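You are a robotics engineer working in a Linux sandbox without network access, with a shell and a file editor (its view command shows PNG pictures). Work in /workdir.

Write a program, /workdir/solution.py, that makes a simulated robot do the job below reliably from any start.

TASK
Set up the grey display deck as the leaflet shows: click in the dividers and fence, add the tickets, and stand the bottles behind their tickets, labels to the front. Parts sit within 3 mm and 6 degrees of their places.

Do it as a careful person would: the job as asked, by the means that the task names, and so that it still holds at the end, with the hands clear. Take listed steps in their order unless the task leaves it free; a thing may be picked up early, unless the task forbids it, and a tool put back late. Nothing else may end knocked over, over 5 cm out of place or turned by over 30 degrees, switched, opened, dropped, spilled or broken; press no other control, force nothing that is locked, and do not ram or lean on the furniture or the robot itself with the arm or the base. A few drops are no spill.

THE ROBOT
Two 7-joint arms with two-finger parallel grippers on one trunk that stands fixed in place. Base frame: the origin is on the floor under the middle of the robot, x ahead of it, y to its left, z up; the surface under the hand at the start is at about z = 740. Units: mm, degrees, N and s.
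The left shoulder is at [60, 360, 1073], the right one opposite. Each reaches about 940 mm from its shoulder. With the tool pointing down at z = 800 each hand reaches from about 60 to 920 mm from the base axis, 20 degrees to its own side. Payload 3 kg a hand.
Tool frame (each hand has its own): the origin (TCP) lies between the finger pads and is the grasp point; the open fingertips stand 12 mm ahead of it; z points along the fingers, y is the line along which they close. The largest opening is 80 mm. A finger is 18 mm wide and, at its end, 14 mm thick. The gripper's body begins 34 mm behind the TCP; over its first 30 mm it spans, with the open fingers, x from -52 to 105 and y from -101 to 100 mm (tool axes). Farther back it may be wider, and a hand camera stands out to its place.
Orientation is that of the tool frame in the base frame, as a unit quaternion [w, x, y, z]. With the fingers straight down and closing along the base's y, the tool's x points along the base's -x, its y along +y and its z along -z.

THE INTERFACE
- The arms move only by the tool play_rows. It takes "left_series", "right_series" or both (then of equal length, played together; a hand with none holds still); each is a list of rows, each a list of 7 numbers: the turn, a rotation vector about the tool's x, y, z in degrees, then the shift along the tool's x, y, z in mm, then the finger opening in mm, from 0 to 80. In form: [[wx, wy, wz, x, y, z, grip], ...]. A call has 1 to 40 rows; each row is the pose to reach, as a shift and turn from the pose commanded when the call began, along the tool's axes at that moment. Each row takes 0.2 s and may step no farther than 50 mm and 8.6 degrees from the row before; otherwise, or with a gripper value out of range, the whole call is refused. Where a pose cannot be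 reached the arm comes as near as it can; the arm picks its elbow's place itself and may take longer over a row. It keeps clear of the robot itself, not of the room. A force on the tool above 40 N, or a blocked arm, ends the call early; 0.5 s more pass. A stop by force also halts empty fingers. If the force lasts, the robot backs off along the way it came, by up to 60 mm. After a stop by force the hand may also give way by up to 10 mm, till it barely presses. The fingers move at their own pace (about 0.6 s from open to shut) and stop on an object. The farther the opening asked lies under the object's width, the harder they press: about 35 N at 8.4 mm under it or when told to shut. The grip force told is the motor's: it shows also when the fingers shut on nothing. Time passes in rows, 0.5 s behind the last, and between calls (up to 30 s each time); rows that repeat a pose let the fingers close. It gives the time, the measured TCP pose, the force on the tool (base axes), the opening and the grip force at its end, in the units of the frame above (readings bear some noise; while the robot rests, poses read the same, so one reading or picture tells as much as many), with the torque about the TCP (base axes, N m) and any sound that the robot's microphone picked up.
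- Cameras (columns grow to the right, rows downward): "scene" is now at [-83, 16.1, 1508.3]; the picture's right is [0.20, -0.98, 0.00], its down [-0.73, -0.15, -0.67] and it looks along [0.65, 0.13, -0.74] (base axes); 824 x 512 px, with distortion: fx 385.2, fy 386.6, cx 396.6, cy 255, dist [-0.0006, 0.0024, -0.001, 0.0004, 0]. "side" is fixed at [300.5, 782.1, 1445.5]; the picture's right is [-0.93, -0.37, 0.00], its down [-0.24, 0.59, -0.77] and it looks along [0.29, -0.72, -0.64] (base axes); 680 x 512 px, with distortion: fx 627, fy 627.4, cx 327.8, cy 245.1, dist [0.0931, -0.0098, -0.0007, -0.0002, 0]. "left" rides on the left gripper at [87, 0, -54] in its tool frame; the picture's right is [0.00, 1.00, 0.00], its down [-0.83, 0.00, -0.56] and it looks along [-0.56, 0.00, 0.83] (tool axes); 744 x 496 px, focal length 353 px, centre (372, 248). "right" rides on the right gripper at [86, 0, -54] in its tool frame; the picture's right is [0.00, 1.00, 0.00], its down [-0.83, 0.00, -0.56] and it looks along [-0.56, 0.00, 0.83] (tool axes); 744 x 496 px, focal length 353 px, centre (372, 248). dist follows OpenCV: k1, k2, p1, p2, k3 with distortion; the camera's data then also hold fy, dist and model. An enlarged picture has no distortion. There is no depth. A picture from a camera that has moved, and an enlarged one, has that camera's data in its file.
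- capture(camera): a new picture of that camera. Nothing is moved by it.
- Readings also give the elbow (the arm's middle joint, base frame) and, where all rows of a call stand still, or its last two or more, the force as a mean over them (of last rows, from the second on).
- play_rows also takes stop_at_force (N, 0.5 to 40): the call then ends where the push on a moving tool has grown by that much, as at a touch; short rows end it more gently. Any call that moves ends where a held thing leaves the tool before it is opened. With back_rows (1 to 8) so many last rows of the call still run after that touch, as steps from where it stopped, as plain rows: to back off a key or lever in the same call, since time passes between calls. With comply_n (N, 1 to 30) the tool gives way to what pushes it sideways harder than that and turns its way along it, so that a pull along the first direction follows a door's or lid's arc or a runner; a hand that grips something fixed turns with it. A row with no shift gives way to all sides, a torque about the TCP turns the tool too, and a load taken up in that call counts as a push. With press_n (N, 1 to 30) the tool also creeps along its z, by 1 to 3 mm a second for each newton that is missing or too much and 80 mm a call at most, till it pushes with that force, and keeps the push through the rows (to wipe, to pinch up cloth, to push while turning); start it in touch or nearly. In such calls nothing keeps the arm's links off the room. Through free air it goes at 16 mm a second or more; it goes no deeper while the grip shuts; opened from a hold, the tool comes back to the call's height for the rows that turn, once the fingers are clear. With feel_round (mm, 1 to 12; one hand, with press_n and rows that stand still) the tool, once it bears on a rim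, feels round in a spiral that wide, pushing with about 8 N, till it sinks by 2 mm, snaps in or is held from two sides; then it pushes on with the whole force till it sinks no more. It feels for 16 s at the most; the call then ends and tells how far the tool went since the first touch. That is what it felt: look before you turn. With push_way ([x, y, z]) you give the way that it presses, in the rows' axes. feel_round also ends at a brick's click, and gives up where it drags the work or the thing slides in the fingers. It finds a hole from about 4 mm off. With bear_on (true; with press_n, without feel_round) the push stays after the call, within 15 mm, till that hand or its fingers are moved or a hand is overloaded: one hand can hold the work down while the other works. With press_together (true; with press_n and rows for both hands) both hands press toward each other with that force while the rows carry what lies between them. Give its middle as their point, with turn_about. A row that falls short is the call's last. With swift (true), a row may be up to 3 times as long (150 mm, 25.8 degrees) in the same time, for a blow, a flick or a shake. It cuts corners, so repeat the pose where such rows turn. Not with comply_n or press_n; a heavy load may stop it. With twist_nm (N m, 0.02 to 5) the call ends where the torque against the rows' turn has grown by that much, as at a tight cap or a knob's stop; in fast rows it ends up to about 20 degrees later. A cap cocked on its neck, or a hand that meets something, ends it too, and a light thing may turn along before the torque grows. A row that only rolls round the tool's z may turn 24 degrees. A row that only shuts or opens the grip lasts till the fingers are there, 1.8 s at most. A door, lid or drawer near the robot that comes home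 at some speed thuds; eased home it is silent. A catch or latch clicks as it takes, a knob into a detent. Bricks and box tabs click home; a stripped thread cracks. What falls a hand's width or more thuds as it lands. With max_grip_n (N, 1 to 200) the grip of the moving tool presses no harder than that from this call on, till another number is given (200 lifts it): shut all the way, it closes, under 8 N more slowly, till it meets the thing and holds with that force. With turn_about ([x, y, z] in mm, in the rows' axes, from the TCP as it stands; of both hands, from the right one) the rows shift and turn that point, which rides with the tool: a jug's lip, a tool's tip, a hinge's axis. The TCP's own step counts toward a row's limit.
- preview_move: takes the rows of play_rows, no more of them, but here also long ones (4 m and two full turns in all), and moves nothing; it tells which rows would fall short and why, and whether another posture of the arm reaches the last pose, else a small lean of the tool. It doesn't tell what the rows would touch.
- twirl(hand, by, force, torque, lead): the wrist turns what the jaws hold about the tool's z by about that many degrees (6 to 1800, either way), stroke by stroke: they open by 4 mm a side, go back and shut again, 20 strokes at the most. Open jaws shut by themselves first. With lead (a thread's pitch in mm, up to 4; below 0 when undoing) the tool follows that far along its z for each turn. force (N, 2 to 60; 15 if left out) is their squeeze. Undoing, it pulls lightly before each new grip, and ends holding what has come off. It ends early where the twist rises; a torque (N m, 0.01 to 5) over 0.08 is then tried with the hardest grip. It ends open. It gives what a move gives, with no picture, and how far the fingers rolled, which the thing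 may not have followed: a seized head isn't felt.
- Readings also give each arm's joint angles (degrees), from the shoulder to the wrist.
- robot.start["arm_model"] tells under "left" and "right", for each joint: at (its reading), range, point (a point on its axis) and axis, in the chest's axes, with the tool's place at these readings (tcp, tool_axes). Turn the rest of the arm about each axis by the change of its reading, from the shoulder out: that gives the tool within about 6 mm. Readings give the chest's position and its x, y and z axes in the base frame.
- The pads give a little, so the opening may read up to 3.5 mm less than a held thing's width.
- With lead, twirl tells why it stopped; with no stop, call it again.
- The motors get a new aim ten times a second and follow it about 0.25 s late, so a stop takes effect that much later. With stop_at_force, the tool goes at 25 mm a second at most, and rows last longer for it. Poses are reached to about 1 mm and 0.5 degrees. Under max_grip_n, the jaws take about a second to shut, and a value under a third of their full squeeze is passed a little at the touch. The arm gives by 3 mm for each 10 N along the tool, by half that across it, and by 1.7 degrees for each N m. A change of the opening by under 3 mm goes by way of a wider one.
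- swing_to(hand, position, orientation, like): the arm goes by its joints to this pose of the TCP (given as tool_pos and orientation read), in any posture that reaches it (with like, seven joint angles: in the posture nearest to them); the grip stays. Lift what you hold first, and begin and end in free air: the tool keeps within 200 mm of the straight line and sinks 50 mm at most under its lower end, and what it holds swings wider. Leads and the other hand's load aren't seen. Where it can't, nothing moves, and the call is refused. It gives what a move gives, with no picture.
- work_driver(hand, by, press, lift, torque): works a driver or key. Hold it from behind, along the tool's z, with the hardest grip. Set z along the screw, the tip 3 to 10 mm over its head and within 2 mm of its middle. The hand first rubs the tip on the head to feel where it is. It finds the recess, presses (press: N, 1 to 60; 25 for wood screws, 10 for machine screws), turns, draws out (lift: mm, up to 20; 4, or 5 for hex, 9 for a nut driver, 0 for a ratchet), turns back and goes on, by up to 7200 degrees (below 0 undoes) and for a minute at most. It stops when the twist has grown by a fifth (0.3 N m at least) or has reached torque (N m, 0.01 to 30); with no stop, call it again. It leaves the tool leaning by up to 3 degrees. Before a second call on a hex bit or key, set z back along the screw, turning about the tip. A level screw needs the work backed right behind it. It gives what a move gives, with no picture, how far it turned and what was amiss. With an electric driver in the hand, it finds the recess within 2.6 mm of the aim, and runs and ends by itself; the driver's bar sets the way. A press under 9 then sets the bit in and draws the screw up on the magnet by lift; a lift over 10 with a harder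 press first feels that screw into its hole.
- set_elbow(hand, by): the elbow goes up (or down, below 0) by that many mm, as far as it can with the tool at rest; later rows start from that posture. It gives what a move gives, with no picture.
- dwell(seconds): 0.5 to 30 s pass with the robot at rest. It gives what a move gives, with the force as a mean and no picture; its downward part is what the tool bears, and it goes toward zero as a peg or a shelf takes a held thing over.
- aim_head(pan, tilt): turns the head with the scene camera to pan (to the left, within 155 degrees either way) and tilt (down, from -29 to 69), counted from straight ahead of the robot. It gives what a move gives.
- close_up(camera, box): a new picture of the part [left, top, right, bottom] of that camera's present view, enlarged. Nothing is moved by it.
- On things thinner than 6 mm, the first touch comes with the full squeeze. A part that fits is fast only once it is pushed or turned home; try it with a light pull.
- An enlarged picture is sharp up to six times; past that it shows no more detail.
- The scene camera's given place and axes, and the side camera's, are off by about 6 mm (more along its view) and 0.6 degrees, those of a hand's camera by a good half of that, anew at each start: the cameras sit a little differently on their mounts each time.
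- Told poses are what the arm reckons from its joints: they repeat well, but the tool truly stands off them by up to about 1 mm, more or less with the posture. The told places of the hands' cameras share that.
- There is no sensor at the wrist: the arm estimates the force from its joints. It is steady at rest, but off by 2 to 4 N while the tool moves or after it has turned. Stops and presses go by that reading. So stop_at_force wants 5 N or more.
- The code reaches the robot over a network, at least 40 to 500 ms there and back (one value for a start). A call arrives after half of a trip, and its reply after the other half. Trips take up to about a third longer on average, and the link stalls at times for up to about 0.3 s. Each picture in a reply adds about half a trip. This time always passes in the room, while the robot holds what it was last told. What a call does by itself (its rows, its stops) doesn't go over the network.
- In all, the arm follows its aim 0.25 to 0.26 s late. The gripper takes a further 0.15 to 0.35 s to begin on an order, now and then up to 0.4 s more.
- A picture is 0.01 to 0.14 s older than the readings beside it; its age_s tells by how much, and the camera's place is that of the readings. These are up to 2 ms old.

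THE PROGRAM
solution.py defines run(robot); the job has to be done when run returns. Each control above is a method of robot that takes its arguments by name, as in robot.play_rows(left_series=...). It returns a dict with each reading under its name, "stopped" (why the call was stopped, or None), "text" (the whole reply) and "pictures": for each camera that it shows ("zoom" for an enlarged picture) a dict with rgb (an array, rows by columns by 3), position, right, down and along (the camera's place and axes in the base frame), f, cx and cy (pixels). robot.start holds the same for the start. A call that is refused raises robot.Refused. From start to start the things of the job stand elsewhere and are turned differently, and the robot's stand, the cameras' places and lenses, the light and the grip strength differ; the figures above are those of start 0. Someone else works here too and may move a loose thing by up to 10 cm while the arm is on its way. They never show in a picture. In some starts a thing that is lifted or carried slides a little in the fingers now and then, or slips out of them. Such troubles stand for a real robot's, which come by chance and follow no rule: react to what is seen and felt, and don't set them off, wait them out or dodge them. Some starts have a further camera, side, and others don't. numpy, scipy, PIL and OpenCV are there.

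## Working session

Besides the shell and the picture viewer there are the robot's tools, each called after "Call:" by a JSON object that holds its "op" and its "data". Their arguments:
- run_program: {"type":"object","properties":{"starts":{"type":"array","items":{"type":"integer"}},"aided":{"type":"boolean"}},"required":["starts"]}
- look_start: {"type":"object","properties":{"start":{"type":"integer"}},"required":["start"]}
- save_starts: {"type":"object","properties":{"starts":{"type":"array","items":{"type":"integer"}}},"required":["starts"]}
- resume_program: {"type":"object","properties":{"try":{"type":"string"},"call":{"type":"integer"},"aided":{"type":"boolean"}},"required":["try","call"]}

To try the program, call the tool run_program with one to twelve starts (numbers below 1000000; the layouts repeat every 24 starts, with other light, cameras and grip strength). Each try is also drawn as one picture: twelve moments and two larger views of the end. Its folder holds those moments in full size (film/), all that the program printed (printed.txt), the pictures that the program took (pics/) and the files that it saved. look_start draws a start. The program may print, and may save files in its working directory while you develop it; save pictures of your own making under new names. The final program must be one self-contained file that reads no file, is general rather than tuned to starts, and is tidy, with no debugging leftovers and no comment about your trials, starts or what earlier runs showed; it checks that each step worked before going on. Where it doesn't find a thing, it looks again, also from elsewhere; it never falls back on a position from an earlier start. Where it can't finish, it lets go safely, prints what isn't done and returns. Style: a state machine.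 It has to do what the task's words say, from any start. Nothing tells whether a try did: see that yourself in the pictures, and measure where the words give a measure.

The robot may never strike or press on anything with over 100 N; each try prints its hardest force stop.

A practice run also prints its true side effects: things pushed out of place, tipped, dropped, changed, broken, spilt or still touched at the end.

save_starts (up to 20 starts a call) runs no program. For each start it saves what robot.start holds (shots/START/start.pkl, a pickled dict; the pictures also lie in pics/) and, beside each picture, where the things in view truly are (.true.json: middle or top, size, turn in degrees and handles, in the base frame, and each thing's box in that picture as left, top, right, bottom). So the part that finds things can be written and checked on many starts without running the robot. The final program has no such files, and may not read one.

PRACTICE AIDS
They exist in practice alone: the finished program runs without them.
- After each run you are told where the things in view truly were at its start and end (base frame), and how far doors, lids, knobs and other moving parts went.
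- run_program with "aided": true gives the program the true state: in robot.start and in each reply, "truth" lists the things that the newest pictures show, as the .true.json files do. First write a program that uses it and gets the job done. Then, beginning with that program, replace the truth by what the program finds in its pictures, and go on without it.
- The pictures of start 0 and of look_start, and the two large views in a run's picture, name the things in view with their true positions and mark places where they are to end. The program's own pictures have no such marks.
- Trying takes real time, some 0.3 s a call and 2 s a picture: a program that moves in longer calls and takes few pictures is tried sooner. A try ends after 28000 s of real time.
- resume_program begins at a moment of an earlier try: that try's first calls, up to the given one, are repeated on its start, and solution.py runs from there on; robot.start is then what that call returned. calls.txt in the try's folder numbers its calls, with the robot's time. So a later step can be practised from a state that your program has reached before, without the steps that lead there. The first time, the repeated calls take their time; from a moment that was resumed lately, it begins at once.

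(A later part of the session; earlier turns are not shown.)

```bash
cd /workdir && ls && ls src tmp bak && wc -l src/* && cat build.sh
```

```text
bak
build.sh
pics
runs
shots
solution.py
src
start0
tmp
bak:
01
02
03

src:
a_geometry.py
b_shapes.py
c_vision.py
cc_colours.py
d_kinematics.py
dd_world.py
e_arm.py
f_find.py
g_search.py
gg_hunt.py
h_facing.py
i_plan.py
j_job.py

tmp:
a.py
b.py
c.py
cases
col.pkl
col.py
col2.py
common.py
crops.py
cs.py
d.py
dbg.py
deckfit.py
dev.py
drops.txt
ds.py
e.py
ed.py
exp1.py
exp2.py
exp3.py
exp_drop.py
exp_lib.py
exp_skip.py
exp_state.py
exp_swing.py
m1.png
m2.png
m3.png
mk_cases.py
mont.py
ov.py
ov0.png
ov1.png
patience.txt
sol.py
sum.sh
sv.py
t_bottle.py
t_bottle2.py
t_cal.py
t_col.py
t_face.py
t_h.py
t_hand.py
t_hunt.py
t_leaf.py
t_leaf2.py
t_mem.py
t_plan.py
t_plan2.py
t_rec.py
t_search.py
t_x.py
tr.py
    96 src/a_geometry.py
   220 src/b_shapes.py
   207 src/c_vision.py
    48 src/cc_colours.py
    74 src/d_kinematics.py
   105 src/dd_world.py
   271 src/e_arm.py
    93 src/f_find.py
   145 src/g_search.py
   116 src/gg_hunt.py
    86 src/h_facing.py
   310 src/i_plan.py
   567 src/j_job.py
  2338 total
#!/bin/bash
# build.sh         : src/*.py + dev harness (trace.txt, log.txt, states/) -> solution.py, tmp/sol.py
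# build.sh FILE    : ... + FILE after the harness
# build.sh final   : src/*.py with note(...) lines stripped -> solution.py
cd /workdir
if [ "$1" = final ]; then cat $(LC_ALL=C ls src/*.py) | grep -v '^ *note(' > solution.py
else cat $(LC_ALL=C ls src/*.py) tmp/dev.py $1 > solution.py; (cat $(LC_ALL=C ls src/*.py) tmp/dev.py; echo 'def note(*a): print(*a) if VERBOSE else None'; echo 'VERBOSE = []') > tmp/sol.py; fi
```

```bash
cd /workdir && mkdir -p bak/04 && cp -r src tmp/dev.py tmp/exp_drop.py bak/04/ && cat src/a_geometry.py src/b_shapes.py
```

```text
import itertools
from dataclasses import dataclass, field
from functools import cache, cached_property

import cv2
import numpy as np
from scipy.spatial import cKDTree
from scipy.spatial.transform import Rotation

# ----------------------------------------------------------------------------
# Geometry (mm and degrees throughout)
# ----------------------------------------------------------------------------

X, Y, Z = np.eye(3)


def turn(vector):
    """Rotation matrix of a rotation vector in degrees."""
    return cv2.Rodrigues(np.radians(np.asarray(vector, float)))[0]


def turn_vector(matrix):
    return Rotation.from_matrix(matrix).as_rotvec(degrees=True)


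def unit(v):
    v = np.asarray(v, float)
    return v / np.maximum(np.linalg.norm(v, axis=-1, keepdims=True), 1e-9)


def wrap(angle, period=360.0):
    return (angle + period / 2) % period - period / 2


def heading(v):
    return float(np.degrees(np.arctan2(v[1], v[0])))


def angle_between(a, b):
    return float(np.degrees(np.arccos(np.clip(unit(a) @ unit(b), -1, 1))))


class Pose:
    """A frame: its origin p and its axes, the columns of R."""

    def __init__(self, p=(0, 0, 0), R=np.eye(3)):
        self.p, self.R = np.array(p, float), np.array(R, float)

    @staticmethod
    def level(x, y, z, yaw=0.0):
        return Pose((x, y, z), turn(Z * yaw))

    @staticmethod
    def of(six):
        return Pose(six[:3], turn(six[3:]))

    def __matmul__(self, other):
        return Pose(self.place(other.p), self.R @ other.R)

    def inverse(self):
        return Pose(-self.p @ self.R, self.R.T)

    def place(self, points):
        return np.asarray(points) @ self.R.T + self.p

    def local(self, points):
        return (np.asarray(points) - self.p) @ self.R

    def shifted(self, by):
        return Pose(self.p + by, self.R)

    def six(self):
        return np.r_[self.p, turn_vector(self.R)]

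    @property
    def yaw(self):
        return heading(self.R[:, 0])

    @property
    def lean(self):
        return angle_between(self.R[:, 2], Z)


HALF_TURN = Pose.level(0, 0, 0, 180)


def solve(residuals, start, rounds=4):
    """Gauss-Newton steps on a function that returns weighted residuals."""
    x = np.array(start, float)
    for _ in range(rounds):
        r = residuals(x)
        jacobian = np.column_stack([(residuals(x + 1e-3 * e) - r) / 1e-3 for e in np.eye(len(x))])
        x -= np.linalg.lstsq(jacobian, r, rcond=None)[0]
    return x


# ----------------------------------------------------------------------------
# Shapes of the kit
# ----------------------------------------------------------------------------

def box_distance(points, boxes):
    """Signed distance to a union of boxes, each given as (low corner, high corner)."""
    best = np.inf
    for low, high in boxes:
        d = np.maximum(np.subtract(low, points), np.subtract(points, high))
        best = np.minimum(best, np.linalg.norm(np.maximum(d, 0), axis=-1) + np.minimum(d.max(-1), 0))
    return best


def trace(corners, spacing, closed=False):
    """Points along a polyline, each followed by its direction."""
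    corners = np.array(corners, float)
    ends = np.roll(corners, -1, 0) if closed else corners[1:]
    rows = []
    for a, b in zip(corners, ends):
        n = max(1, round(np.linalg.norm(b - a) / spacing))
        rows += [np.r_[a + (b - a) * (i + 0.5) / n, unit(b - a)] for i in range(n)]
    return np.array(rows)


def rectangle(x0, x1, y0, y1, z, spacing):
    return trace([(x0, y0, z), (x1, y0, z), (x1, y1, z), (x0, y1, z)], spacing, closed=True)


class BoxShape:
    """A body made of boxes, with sample points on its sharp edges."""
    boxes, lines = [], None

    def distance(self, points):
        return box_distance(points, self.boxes)

    def edges(self, eye):
        return self.lines[:, :3], self.lines[:, 3:]

    @cached_property
    def skin(self):
        """Points on its surface, for keeping clear of it."""
        return self.lines[:, :3]

    @cached_property
    def hulls(self):
        """The corners of convex pieces that make it up."""
        return [lattice(*zip(*box)) for box in self.boxes]

    @cached_property
    def bounds(self):
        corners = np.array(self.boxes, float)
        return corners[:, 0].min(0), corners[:, 1].max(0)


def lattice(*axes):
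    return np.array(list(itertools.product(*axes)), float)


class DeckShape(BoxShape):
    """Origin: middle of the front edge of the floor; x runs to the back, y to the left."""
    HEIGHT, HALF_WIDTH, DEPTH, WALL = 18.0, 112.0, 187.0, 5.6
    SIDE_START, SIDE_HEIGHT, BACK_HEIGHT = 50.4, 32.0, 52.0
    TICKET_X, FENCE_X, DIVIDER_X, LANE, PLAY = 13.0, 42.0, 116.5, 70.75, 0.5
    FRONT_ROW_X, BACK_ROW_X = 84.0, 141.0

    def __init__(self):
        w, back, wall = self.HALF_WIDTH, self.DEPTH - self.WALL, self.WALL
        self.boxes = [((0, -w, -self.HEIGHT), (self.DEPTH, w, 0)),
                      ((back, -w, 0), (self.DEPTH, w, self.BACK_HEIGHT)),
                      ((self.SIDE_START, -w, 0), (back, wall - w, self.SIDE_HEIGHT)),
                      ((self.SIDE_START, w - wall, 0), (back, w, self.SIDE_HEIGHT))]
        slots = [(self.TICKET_X, k * self.LANE, 6, 25) for k in (-1, 0, 1)]
        slots += [(self.FENCE_X, 0, 6, 100)] + [(self.DIVIDER_X, k * self.LANE / 2, 60, 6) for k in (-1, 1)]
        lines = [rectangle(x - a - self.PLAY, x + a + self.PLAY, y - b - self.PLAY, y + b + self.PLAY, 0, 5)
                 for x, y, a, b in slots]
        lines.append(trace([(self.SIDE_START, -w, 0), (0, -w, 0), (0, w, 0), (self.SIDE_START, w, 0)], 5))
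        lines += [rectangle(low[0], high[0], low[1], high[1], high[2], 8) for low, high in self.boxes[1:]]
        self.lines = np.vstack(lines)


class LeafletShape(BoxShape):
    """Origin under the middle of its lower edge; the sheet leans back, toward x."""
    WIDTH, HEIGHT, SHEET = 420.0, 299.0, Pose((0, 0, 4.5), turn(Y * 29.7))

    def __init__(self):
        w, h = self.WIDTH / 2, self.HEIGHT
        self.lines = trace(self.SHEET.place([(0, -w, 0), (0, w, 0), (0, w, h), (0, -w, h)]), 10, closed=True)
        self.boxes = [((0, -w, 0), (h * 0.6, w, h * 0.88))]
        self.hulls = [np.vstack([self.lines[:, :3], lattice([0, 170], (-w, w), [0])])]

    def distance(self, points):
        w = self.WIDTH / 2
        return box_distance(self.SHEET.local(points), [((0, -w, 0), (3, w, self.HEIGHT))])

    @cached_property
    def skin(self):
        w = self.WIDTH / 2
        stand = lattice(np.arange(60, 181, 20), (-w, w), np.arange(0, 81, 20))
        return np.vstack([self.SHEET.place(lattice([0], np.linspace(-w, w, 22), np.linspace(0, self.HEIGHT, 16))),
                          stand])


class PlateShape(BoxShape):
    """A thin plate on a wider foot. Origin under its middle; x runs along it, z up."""
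    FOOT_WIDTH, FOOT_HEIGHT, THICKNESS = 12.0, 8.0, 4.0

    def __init__(self, length, height, back_radius, front_radius):
        self.length, self.height = length, height
        a, b, t, foot = length / 2, self.FOOT_WIDTH / 2, self.THICKNESS / 2, self.FOOT_HEIGHT
        self.boxes = [((-a, -b, 0), (a, b, foot)),
                      ((-a, -t, 0), (a - front_radius, t, height)),
                      ((-a, -t, 0), (a - 0.3 * front_radius, t, height - 0.3 * front_radius)),
                      ((-a, -t, 0), (a, t, height - front_radius))]
        arc = np.radians(np.linspace(0, 90, 6))
        outline = [(-a, foot)]
        outline += [(-a + back_radius * (1 - np.cos(s)), height - back_radius * (1 - np.sin(s))) for s in arc]
        outline += [(a - front_radius * (1 - np.sin(s)), height - front_radius * (1 - np.cos(s))) for s in arc]
        outline += [(a, foot)]
        spacing = 2 + length / 80
        lines = [trace([(x, y, z) for x, z in outline], spacing) for y in (-t, t)]
        lines += [rectangle(-a, a, -b, b, z, spacing) for z in (0, foot)]
        lines += [trace([(x, y, 1), (x, y, foot)], spacing) for x in (-a, a) for y in (-b, b)]
        self.lines = np.vstack(lines)
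        along = np.linspace(2 - a, a - 2, 16)
        self.ridges = np.vstack([lattice(along, (-t, t), [height]), lattice(along, (-b, b), [4])])
        slope = np.degrees(np.arctan2(b - t, height - foot))
        self.rests = [Pose()]     # standing, and lying on either face
        for side in (1, -1):
            R = turn(X * side * (90 + slope))
            self.rests.append(Pose(-R @ (0, -side * b, foot), R))


class BottleShape:
    """Origin in the middle of its base, z up its axis, x toward the middle of its label."""
    RADIUS, CAP_RADIUS, CAP_START, height = 24.0, 13.7, 126.5, 142.0
    LABEL_SPAN, MARK_HEIGHT = 216.0, 67.7
    BODY = np.array([(0, 20.0), (5, 24.0), (93, 24.1), (100, 22.4), (107, 20.4), (111, 17.7),
                     (115, 14.0), (119, 10.6), (126.5, 10.6)])
    bounds = np.array([-24.0, -24, 0]), np.array([24.0, 24, 142])
    rests = [Pose(), Pose((-71, 0, 23), turn(Y * 90) @ turn(Z * 180))]     # standing, and lying

    @cached_property
    def skin(self):
        z, a = lattice([0, *range(5, 127, 11), 134, 142], np.radians(np.arange(0, 360, 24))).T
        return np.column_stack([self.radius(z) * np.cos(a), self.radius(z) * np.sin(a), z])

    @cached_property
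    def hulls(self):
        return [self.skin]

    def radius(self, z):
        return np.where(z > self.CAP_START, self.CAP_RADIUS, np.interp(z, *self.BODY.T))

    def distance(self, points):
        z = points[..., 2]
        radial = np.hypot(points[..., 0], points[..., 1]) - self.radius(z)
        axial = np.maximum(-z, z - self.height)
        return np.hypot(np.maximum(radial, 0), np.maximum(axial, 0)) + np.minimum(np.maximum(radial, axial), 0)

    def edges(self, eye):
        """Its contour as seen from the eye, and the rims of its cap and base."""
        z = np.r_[np.arange(7, 119, 3.0), np.arange(128.5, 141, 2.0)]
        r, slope = self.radius(z), self.radius(z + 0.5) - self.radius(z - 0.5)
        cosine = (r + slope * (eye[2] - z)) / max(np.hypot(eye[0], eye[1]), 1.0)
        z, r, slope, cosine = (a[np.abs(cosine) < 0.97] for a in (z, r, slope, cosine))
        points, ways = [], []
        for side in (-1, 1):
            a = np.arctan2(eye[1], eye[0]) + side * np.arccos(cosine)
            points.append(np.column_stack([r * np.cos(a), r * np.sin(a), z]))
            ways.append(unit(np.column_stack([slope * np.cos(a), slope * np.sin(a), np.ones_like(a)])))
        a = np.radians(np.arange(0, 360, 10))
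        ring = np.column_stack([np.cos(a), np.sin(a), 0 * a])
        for radius, level, slopes in ((self.CAP_RADIUS - 0.5, self.height + 0.3, None), (self.CAP_RADIUS, self.CAP_START, None),
                                      (20.0, 0, (0.8, 1e3)), (self.RADIUS, 5, (0, 0.8))):
            rim, keep = ring * radius + Z * level, np.ones(len(a), bool)
            if slopes:
                facing = [((eye - rim) * (ring - s * Z)).sum(1) > 0 for s in slopes]
                keep = facing[0] != facing[1]
            points.append(rim[keep])
            ways.append(np.cross(Z, ring)[keep])
        return np.vstack(points), np.vstack(ways)


class HandShape(BoxShape):
    """The fingers, and unless left out the gripper's body, camera and wrist, in the tool frame."""
    TIP = 12.0
    BODY = [((-23, -101, -170), (23, 101, -34)), ((-52, -20, -84), (-23, 20, -41)),
            ((68, -20, -80), (105, 20, -41)), ((23, -12, -100), (68, 12, -56)), ((-46, -46, -250), (46, 46, -100))]

    def __init__(self, opening, body=True):
        self.boxes = list(self.BODY) if body else []
        for x, thickness, z0, z1 in ((9, 14, -6, self.TIP), (10, 20, -17, -6), (11, 26, -34, -17)):
            inner, outer = opening / 2, opening / 2 + thickness
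            self.boxes += [((-x, inner, z0), (x, outer, z1)), ((-x, -outer, z0), (x, -inner, z1))]

    @cached_property
    def skin(self):
        rings = [rectangle(low[0], high[0], low[1], high[1], z, 12)[:, :3]
                 for low, high in self.boxes for z in (low[2], high[2])]
        return np.vstack(self.hulls + rings)


def hand(opening, body=True):
    return hand_shape(round(opening), body)


hand_shape = cache(HandShape)
DECK, LEAFLET, BOTTLE = DeckShape(), LeafletShape(), BottleShape()
DIVIDER, FENCE, TICKET = PlateShape(120, 58, 4, 14), PlateShape(200, 32, 5, 5), PlateShape(50, 38, 1, 1)


def middle(shape, pose):
    return pose.place(np.mean(shape.bounds, axis=0))


def corners(shape, pose, margin=0.0):
    low, high = shape.bounds
    return pose.place(lattice(*zip(low - margin, high + margin)))
```

```bash
cd /workdir && cat src/c_vision.py src/cc_colours.py src/d_kinematics.py src/dd_world.py
```

```text
# ----------------------------------------------------------------------------
# Pictures, and fitting shapes to their edges
# ----------------------------------------------------------------------------

@dataclass
class Mount:
    """How a camera truly sits, relative to its told place."""
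    error: Pose = field(default_factory=Pose)


def unpacked(values):
    """Shares from 0 to 1 are stored as bytes."""
    return values * np.float32(1 / 255) if values.dtype == np.uint8 else values


def sample(image, uv):
    """Bilinear samples of an image at pixel positions of any shape; zero outside it."""
    flat = np.nan_to_num(uv.reshape(-1, 2)).astype(np.float32)
    count = len(flat)
    flat = np.pad(flat, ((0, -count % 1024 + 1024), (0, 0))).reshape(-1, 1024, 2)
    values = cv2.remap(image, flat, None, cv2.INTER_LINEAR)
    return unpacked(values.reshape((-1,) + image.shape[2:])[:count].reshape(uv.shape[:-1] + image.shape[2:]))


def edge_ways(image, faint):
    """At each pixel the doubled direction across an edge, nearly a unit vector where the edge is clear."""
    gx, gy = (cv2.Scharr(image, -1, *order, scale=1 / 32) for order in ((1, 0), (0, 1)))
    xx, yy, xy = (cv2.transform(product, np.full((1, 3), 1 / 3)) for product in (gx * gx, gy * gy, gx * gy))
    return np.dstack([xx - yy, 2 * xy]) / (xx + yy + faint ** 2)[..., None]


class View:
    """One picture, free of distortion, with the camera that took it."""

    def __init__(self, picture, mount, blockers=()):
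        axes = np.column_stack([picture["right"], picture["down"], picture["along"]])
        self.told = Pose(picture["position"], Rotation.from_matrix(axes).as_matrix())
        self.mount, self.blockers = mount, list(blockers)
        self.f = float(picture["f"])
        self.centre = np.array([picture["cx"], picture["cy"]]) - 0.5
        rgb = np.ascontiguousarray(picture["rgb"])
        if "dist" in picture:
            (cx, cy), f = self.centre, self.f
            rgb = cv2.undistort(rgb, np.array([[f, 0, cx], [0, picture["fy"], cy], [0, 0, 1]]),
                                np.array(picture["dist"], float), None,
                                np.array([[f, 0, cx], [0, f, cy], [0, 0, 1]]))
        self.rgb, self.size = rgb, np.array(rgb.shape[1::-1])
        self.tone = cv2.GaussianBlur(np.log(rgb + np.float32(25)), (0, 0), 0.8)
        self.fields = {}

    @property
    def pose(self):
        return self.told @ self.mount.error

    def uncovered(self, bodies):
        """One where the picture shows neither the camera's own fingers nor one of the bodies."""
        area = np.full(self.rgb.shape[:2], 255, np.uint8)
        for shape, pose in [*self.blockers, *bodies]:
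            for hull in shape.hulls:
                points = pose.place(hull)
                points = points[self.pose.local(points)[:, 2] > 10]
                if len(points) > 2:
                    uv = np.clip(self.project(points), -1e4, 1e4).astype(np.int32)
                    cv2.fillConvexPoly(area, cv2.convexHull(uv), 0)
        return area

    @cached_property
    def open_area(self):
        return self.uncovered([])

    @cached_property
    def colours(self):
        return materials(self.rgb)

    def project(self, points, pose=None):
        q = (pose or self.pose).local(points)
        return self.f * q[..., :2] / np.maximum(q[..., 2:], 1.0) + self.centre

    def holds(self, uv, margin=3):
        return ((uv > margin) & (uv < self.size - 1 - margin)).all(-1)

    def scale(self, points):
        """Pixels per mm at these points."""
        return self.f / np.maximum(self.pose.local(points)[..., 2], 1.0)

    def hidden(self, points, bodies):
        """Which points lie behind one of the bodies, each a (shape, pose)."""
        hidden = np.zeros(len(points), bool)
        for shape, pose in bodies:
            start, eye = pose.local(points), pose.local(self.pose.p)
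            way = unit(eye - start) + 1e-9
            low, high = shape.bounds
            a, b = (low - start) / way, (high - start) / way
            near = np.maximum(np.minimum(a, b).max(1), 0.5)
            far = np.minimum(np.maximum(a, b).min(1), np.linalg.norm(eye - start, axis=1))
            crossing = np.flatnonzero((far > near) & ~hidden)
            if len(crossing):
                steps = near[crossing, None] + (far - near)[crossing, None] * np.linspace(0, 1, 50) ** 1.5
                path = start[crossing, None] + steps[..., None] * way[crossing, None]
                hidden[crossing] = (shape.distance(path) < -0.15).any(1)
        return hidden

    def edge_field(self, blur):
        """The picture's edges, smeared over blur pixels."""
        blur = 0.7 * 1.4 ** round(np.log(max(blur / 0.7, 1)) / np.log(1.4))
        if blur not in self.fields:
            smooth = cv2.GaussianBlur(self.tone, (0, 0), min(0.5 * blur, 1.2))
            self.fields = dict(list(self.fields.items())[-1:])
            self.fields[blur] = cv2.GaussianBlur(edge_ways(smooth, 0.025), (0, 0), blur)
        return self.fields[blur]

    def outline(self, shape, pose, others=()):
        """The shape's edge points (in its own frame) that this view shows, and their normals in it."""
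        points, ways = shape.edges(pose.local(self.pose.p))
        world = pose.place(points)
        uv = self.project(world)
        along = self.project(pose.place(points + ways)) - uv
        keep = self.holds(uv) & (np.linalg.norm(along, axis=1) > 0.15 * self.scale(world))
        keep[keep] = ~self.hidden(world[keep], [(shape, pose), *self.blockers, *others])
        return points[keep], unit(along[keep]) @ np.array([[0, 1], [-1, 0]])

    def edge_score(self, world, normals, blur):
        """How well edges with these normals show at these points (last axis but one)."""
        doubled = np.column_stack([normals[:, 0] ** 2 - normals[:, 1] ** 2, 2 * normals.prod(1)])
        return (sample(self.edge_field(blur), self.project(world)) * doubled).sum(-1)


class Match:
    """A shape's edge points paired with the nearest clear edges, within reach mm, of one view."""

    def __init__(self, view, shape, pose, reach, others=()):
        points, normals = view.outline(shape, pose, others)
        self.view, self.expected = view, points
        world = pose.place(points)
        uv, scale = view.project(world), view.scale(world)
        span = np.maximum(reach * scale, 1.5)[:, None]
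        limit = np.ceil(span.max(initial=1.5)) + 1.5
        steps = np.arange(-limit, limit + 0.1, 0.5)
        line = uv[:, None] + steps[:, None] * normals[:, None]
        sideways = (normals @ np.array([[0, -1], [1, 0]]))[:, None]
        profile = sum(sample(view.tone, line + k * sideways) for k in (-3, -1.5, 0, 1.5, 3)) / 5
        slope = np.sqrt(((profile[:, 2:] - profile[:, :-2]) ** 2).mean(2))
        left, centre, right, steps = slope[:, :-2], slope[:, 1:-1], slope[:, 2:], steps[2:-2]
        peak = (centre >= left) & (centre > right) & (centre > 0.012) & (np.abs(steps) <= span)
        merit = peak * np.sqrt(centre) * np.exp(-(steps / span) ** 2)
        best = (np.arange(len(points)), merit.argmax(1))
        bend = np.minimum(left[best] - 2 * centre[best] + right[best], -1e-9)
        offset = steps[best[1]] + 0.25 * (left[best] - right[best]) / bend
        found = (merit[best] > 0) & view.holds(uv + offset[:, None] * normals)
        self.points, self.normals, self.scale = points[found], normals[found], scale[found]
        self.target = (uv + offset[:, None] * normals)[found]
        self.strength = np.minimum(centre[best][found] / 0.04, 1.0)
        self.weights = self.strength

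    def misses(self, pose, camera=None):
        """Distances in mm between the edge points at this pose and their edges."""
        uv = self.view.project(pose.place(self.points), camera)
        return ((uv - self.target) * self.normals).sum(1) / self.scale

    def reweigh(self, pose, spread, camera=None):
        self.weights = self.strength / (1 + (self.misses(pose, camera) / spread) ** 2)

    def agreeing(self, pose):
        return np.abs(self.misses(pose)) < np.maximum(0.5, 0.9 / self.scale)


def refine(views, shape, pose, freedom, others=(), reaches=(3.0, 2.0, 1.2, 0.8)):
    """Fit a pose to the edges. freedom: how far it may be off along and about its own axes.
    Gives the pose and the share of its visible edge points that lie on edges."""
    freedom = np.array(freedom, float)
    free = np.eye(6)[freedom > 0] * freedom
    start, x = pose, np.zeros(len(free))
    for reach in reaches:
        matches = [Match(view, shape, pose, reach, others) for view in views]
        for _ in range(3):
            for m in matches:
                m.reweigh(pose, reach / 3)

            def residuals(x):
                moved = start @ Pose.of(x @ free)
                return np.concatenate([m.misses(moved) * m.weights / 0.6 for m in matches] + [x])
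            x = solve(residuals, x, rounds=1)
            pose = start @ Pose.of(x @ free)
    return pose, sum(m.agreeing(pose).sum() for m in matches) / max(sum(len(m.expected) for m in matches), 30)


def slide(views, shape, pose, span, step, turns=(0,), others=(), axes=np.eye(3)):
    """The best fit among poses shifted by up to span mm along two axes and turned about the third."""
    offsets = np.arange(-span, span + 0.01, step)
    shifts = lattice(offsets, offsets) @ axes[:2]
    best = (-np.inf, pose)
    for angle in turns:
        turned = Pose(pose.p, turn(axes[2] * angle) @ pose.R)
        turned = turned.shifted(middle(shape, pose) - middle(shape, turned))
        total, count = np.zeros(len(shifts)), 0
        for view in views:
            points, normals = view.outline(shape, turned, others)
            skip = 1 + len(points) // 200
            world = turned.place(points[::skip]) + shifts[:, None]
            blur = min(0.5 * step * view.scale(middle(shape, pose)), 6)
            total += view.edge_score(world, normals[::skip], blur).sum(1)
            count += world.shape[1]
        if total.max() / max(count, 20) > best[0]:
            best = (total.max() / max(count, 20), turned.shifted(shifts[total.argmax()]))
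    return best[1], best[0]


# ----------------------------------------------------------------------------
# Colours
# ----------------------------------------------------------------------------

def ramp(value, zero, one):
    return np.clip((value - zero) / (one - zero), 0, 1)


def materials(rgb):
    """How much each pixel looks like each material of the kit."""
    log = np.log(cv2.GaussianBlur(rgb.astype(np.float32), (0, 0), 0.9) + 8)
    a, b, light = log[..., 0] - log[..., 1], log[..., 2] - log[..., 1], log.max(2)
    hue, strength = np.degrees(np.arctan2(b, a)), np.hypot(a, b)
    wood = (np.abs(hue + 55) < 30) & (strength > 0.1) & (strength < 0.55) & (light > 4.2)
    wood_hue, wood_light = (np.median(hue[wood]), np.median(light[wood])) if wood.sum() > 500 else (-55, 5.0)
    light = light - wood_light

    def near(centre, width):
        return ramp(np.abs(180 - np.abs(hue - centre)), 170 - width, 180 - width)
    shares = {
        "table": near(wood_hue, 14) * ramp(strength, 0.03, 0.07) * ramp(light, -1.3, -1.0),
        "slate": near(135, 30) * ramp(strength, 0.06, 0.14) * ramp(strength, 0.7, 0.5),
        "blue": near(130, 25) * ramp(strength, 0.1, 0.3),
        "green": near(-160, 30) * ramp(strength, 0.1, 0.22),
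        "pink": near(15, 25) * ramp(strength, 0.1, 0.2) * ramp(strength, 0.95, 0.75) * ramp(light, -1.0, -0.7),
        "red": near(0, 12) * ramp(strength, 0.45, 0.75),
        "brown": near(-15, 25) * ramp(light, -0.45, -0.75),
        "khaki": ramp(wood_hue - hue, 6, 14) * near(wood_hue - 25, 18) * ramp(strength, 0.08, 0.16)
        * ramp(strength, 0.9, 0.7),
        "cream": near(-70, 20) * ramp(strength, 0.05, 0.12) * ramp(light, -0.3, 0.0),
        "yellow": near(-83, 12) * ramp(strength, 0.35, 0.6),
        "white": ramp(strength, 0.17, 0.09) * ramp(light, -0.7, -0.4),
        "black": ramp(light, -0.5, -0.9) * ramp(strength, 0.35, 0.2),
    }
    return {name: (255 * share).astype(np.uint8) for name, share in shares.items()}


def colour_share(views, material, points):
    """How much the points look like the material, as a mean over the views that show them."""
    total, count = np.zeros(points.shape[:-1]), np.zeros(points.shape[:-1])
    for view in views:
        uv = view.project(points)
        shown = sample(view.open_area, uv)
        total += shown * sample(view.colours[material], uv)
        count += shown
    return total / np.maximum(count, 0.7)


# ----------------------------------------------------------------------------
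# Kinematics of an arm
# ----------------------------------------------------------------------------

class Chain:
    """Forward and inverse kinematics for many postures at once."""
    MARGINS = np.array([8, 8, 8, 12, 10, 8, 12])     # kept from the joints' limits
    EASE = np.array([10, 10, 10, 15, 10, 10, 10])    # a joint feels strained this near to them

    def __init__(self, model, chest):
        self.at = np.array(model["at"], float)
        self.low = np.array(model["range"])[:, 0] + self.MARGINS
        self.high = np.array(model["range"])[:, 1] - self.MARGINS
        self.low[3] = max(self.low[3], 42.0)         # the elbow is never planned straighter
        self.points = chest.place(model["point"])
        self.axes = unit(model["axis"]) @ chest.R.T
        self.tool = chest @ Pose(model["tcp"], Rotation.from_matrix(np.transpose(model["tool_axes"])).as_matrix())

    def forward(self, q):
        """Tool positions and axes, and each joint's point and axis, for postures q."""
        R, t = np.broadcast_to(np.eye(3), (len(q), 3, 3)), np.zeros((len(q), 3))
        points, axes = [], []
        for point, axis, angle in zip(self.points, self.axes, np.radians(q - self.at).T):
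            points.append(R @ point + t)
            axes.append(R @ axis)
            k = np.cross(np.eye(3), axis)
            R = R @ (np.eye(3) + np.sin(angle)[:, None, None] * k + (1 - np.cos(angle))[:, None, None] * (k @ k))
            t = points[-1] - R @ point
        return R @ self.tool.p + t, R @ self.tool.R, np.stack(points, 1), np.stack(axes, 1)

    def inward(self, point):
        """The level direction from a point to the shoulder."""
        return unit((self.points[0] - point) * (1, 1, 0))

    def inverse(self, poses, like=None):
        """For each pose the easiest posture, or the one near like, and its strain: infinite out of reach."""
        p, R = np.array([pose.p for pose in poses]), np.array([pose.R for pose in poses])
        if like is not None:
            return self.converge(p, R, np.broadcast_to(like, (len(p), 7)))
        swivels = (0,) if min(pose.lean for pose in poses) > 140 else (-70, 0, 70)
        seeds = lattice(swivels, np.linspace(self.low[6], self.high[6], 7)[1::2])
        p, R = np.repeat(p, len(seeds), 0), np.repeat(R, len(seeds), 0)
        q = np.tile([0.0, 15, 10, 110, 0, 70, 0], (len(p), 1))
        q[:, 0] = self.axes[0, 2] * np.degrees(np.arctan2(*(p - self.points[0])[:, 1::-1].T)) - 10
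        q[:, [4, 6]] = np.tile(seeds, (len(poses), 1))
        q, strain = self.converge(p, R, q)
        best = strain.reshape(len(poses), -1).argmin(1) + len(seeds) * np.arange(len(poses))
        return q[best], strain[best]

    def converge(self, p, R, q):
        elbow = q[:, 2]
        for step in range(24):
            tcp, axes_now, points, axes = self.forward(q)
            spin = Rotation.from_matrix(R @ axes_now.transpose(0, 2, 1)).as_rotvec()
            error = np.hstack([(p - tcp) / 300, spin])
            J = np.concatenate([np.cross(axes, tcp[:, None] - points) / 300, axes], 2).transpose(0, 2, 1)
            settle = np.zeros_like(q)
            settle[:, 2] = np.radians(elbow - q[:, 2]) * (0.3 if step < 17 else 0)
            wanted = error[..., None] - J @ settle[..., None]
            change = J.transpose(0, 2, 1) @ np.linalg.solve(J @ J.transpose(0, 2, 1) + 0.003 * np.eye(6), wanted)
            change = np.degrees(change[..., 0] + settle)
            change /= np.maximum(np.abs(change).max(1, keepdims=True) / 25, 1)
            q = np.clip(q + change, self.low - 1, self.high + 1)
        room = np.minimum(q - self.low, self.high - q)
        strain = 2 * np.exp(-room / self.EASE).sum(1) + (q[:, 4] / 60) ** 2 + ((q[:, 2] - 10) / 40) ** 2
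        strain[(np.abs(error).max(1) > 0.004) | (room.min(1) < 0)] = np.inf
        return q, strain

    def balls(self, q):
        """Centres of balls that cover the forearm and wrist in one posture."""
        points = self.forward(np.array([q], float))[2][0]
        return np.vstack([np.linspace(points[3], points[4], 6), (points[4] + points[6]) / 2])


# ----------------------------------------------------------------------------
# The parts, and what is known about the table
# ----------------------------------------------------------------------------

class Trouble(Exception):
    """A step did not work out."""


@dataclass(eq=False)
class Kind:
    name: str
    shape: object
    paints: list     # pairs of a material and points inside the shape that it covers


def plate_kind(name, shape, material):
    a = shape.length / 2 - 6
    return Kind(name, shape, [(material, lattice(np.linspace(-a, a, 9), [0], (4, shape.height - 2)))])


def bottle_kind(name, body, label, cap):
    def rings(radius, *heights):
        return np.array([radius * way + Z * z for z in heights for way in (X, Y, -X, -Y)])
    return Kind(name, BOTTLE, [(body, rings(18, 10, 96)), (label, rings(12, 50)), (cap, rings(8, 135))])


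DIVIDER_KIND = plate_kind("divider", DIVIDER, "white")
FENCE_KIND = plate_kind("fence", FENCE, "blue")
TICKET_KINDS = {product: plate_kind(f"{product} ticket", TICKET, material) for product, material in
                (("pine", "khaki"), ("whitener", "green"), ("rose", "pink"))}
BOTTLE_KINDS = {"pine": bottle_kind("pine bottle", "brown", "cream", "white"),
                "whitener": bottle_kind("whitener bottle", "white", "green", "yellow"),
                "rose": bottle_kind("rose bottle", "red", "white", "black")}


@dataclass(eq=False)
class Thing:
    kind: Kind
    pose: Pose
    sure: float = 1.0     # of which way it faces

    @property
    def shape(self):
        return self.kind.shape


class World:
    def __init__(self, table):
        self.table, self.deck, self.leaflet, self.map = table, None, None, None
        self.loose, self.placed = [], []

    def bodies(self, without=None):
        """Each known obstacle as (shape, pose)."""
        fixed = [(shape, pose) for shape, pose in ((DECK, self.deck), (LEAFLET, self.leaflet)) if pose]
        return fixed + [(t.shape, t.pose) for t in self.loose + self.placed if t is not without]

    def on_deck(self, pose):
        return DECK.distance(self.deck.local(pose.p)) < 1

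    def off_deck(self, thing):
        return DECK.distance(self.deck.local(thing.pose.place(thing.shape.skin))).min()

    def obstacles(self, without=None, more=()):
        return Obstacles(self.table, self.deck, [*self.bodies(without), *more])

    def at_rest(self, shape, pose):
        """The pose made exact if the shape nearly stands or lies on the table, the deck's floor or in a slot."""
        centre = middle(shape, pose)
        if shape is BOTTLE and pose.lean > 45:
            pose = pose @ Pose(R=turn(Z * heading(pose.R[2])))
        for rest, level in itertools.product(shape.rests, self.deck.p[2] - (DECK.HEIGHT, 0, PlateShape.FOOT_HEIGHT)):
            up, height = pose.R @ rest.R[2], level + middle(shape, rest)[2]
            if angle_between(up, Z) < 6 and abs(height - centre[2]) < 3.5:
                R = turn(unit(np.cross(up, Z)) * angle_between(up, Z)) @ pose.R
                return Pose((*centre[:2], height) - middle(shape, Pose(R=R)), R)
        return pose


class Obstacles:
    def __init__(self, table, deck, bodies):
        self.table, self.deck = table, deck
        self.points = np.vstack([np.zeros((0, 3))] + [pose.place(shape.skin) for shape, pose in bodies])

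    def distance(self, shape, pose):
        """From a shape to the nearest obstacle, up to 40 mm."""
        low, high = shape.bounds
        local = pose.local(self.points)
        return shape.distance(local[((local > low - 40) & (local < high + 40)).all(1)]).min(initial=40.0)

    def height(self, shape, pose):
        """Of a shape over the table or the deck."""
        points = pose.place(shape.skin)
        heights = points[:, 2] - self.table
        low = points[heights < DECK.HEIGHT + 40]
        return DECK.distance(self.deck.local(low)).min(initial=heights.min()) if self.deck else heights.min()

    def room(self, shape, pose):
        return min(self.distance(shape, pose), self.height(shape, pose))

    def room_for_arm(self, chain, q):
        balls = chain.balls(q)
        nearest = np.linalg.norm(self.points[:, None] - balls, axis=2).min(initial=500)
        return min(nearest, balls[:, 2].min() - self.table) - 68
```

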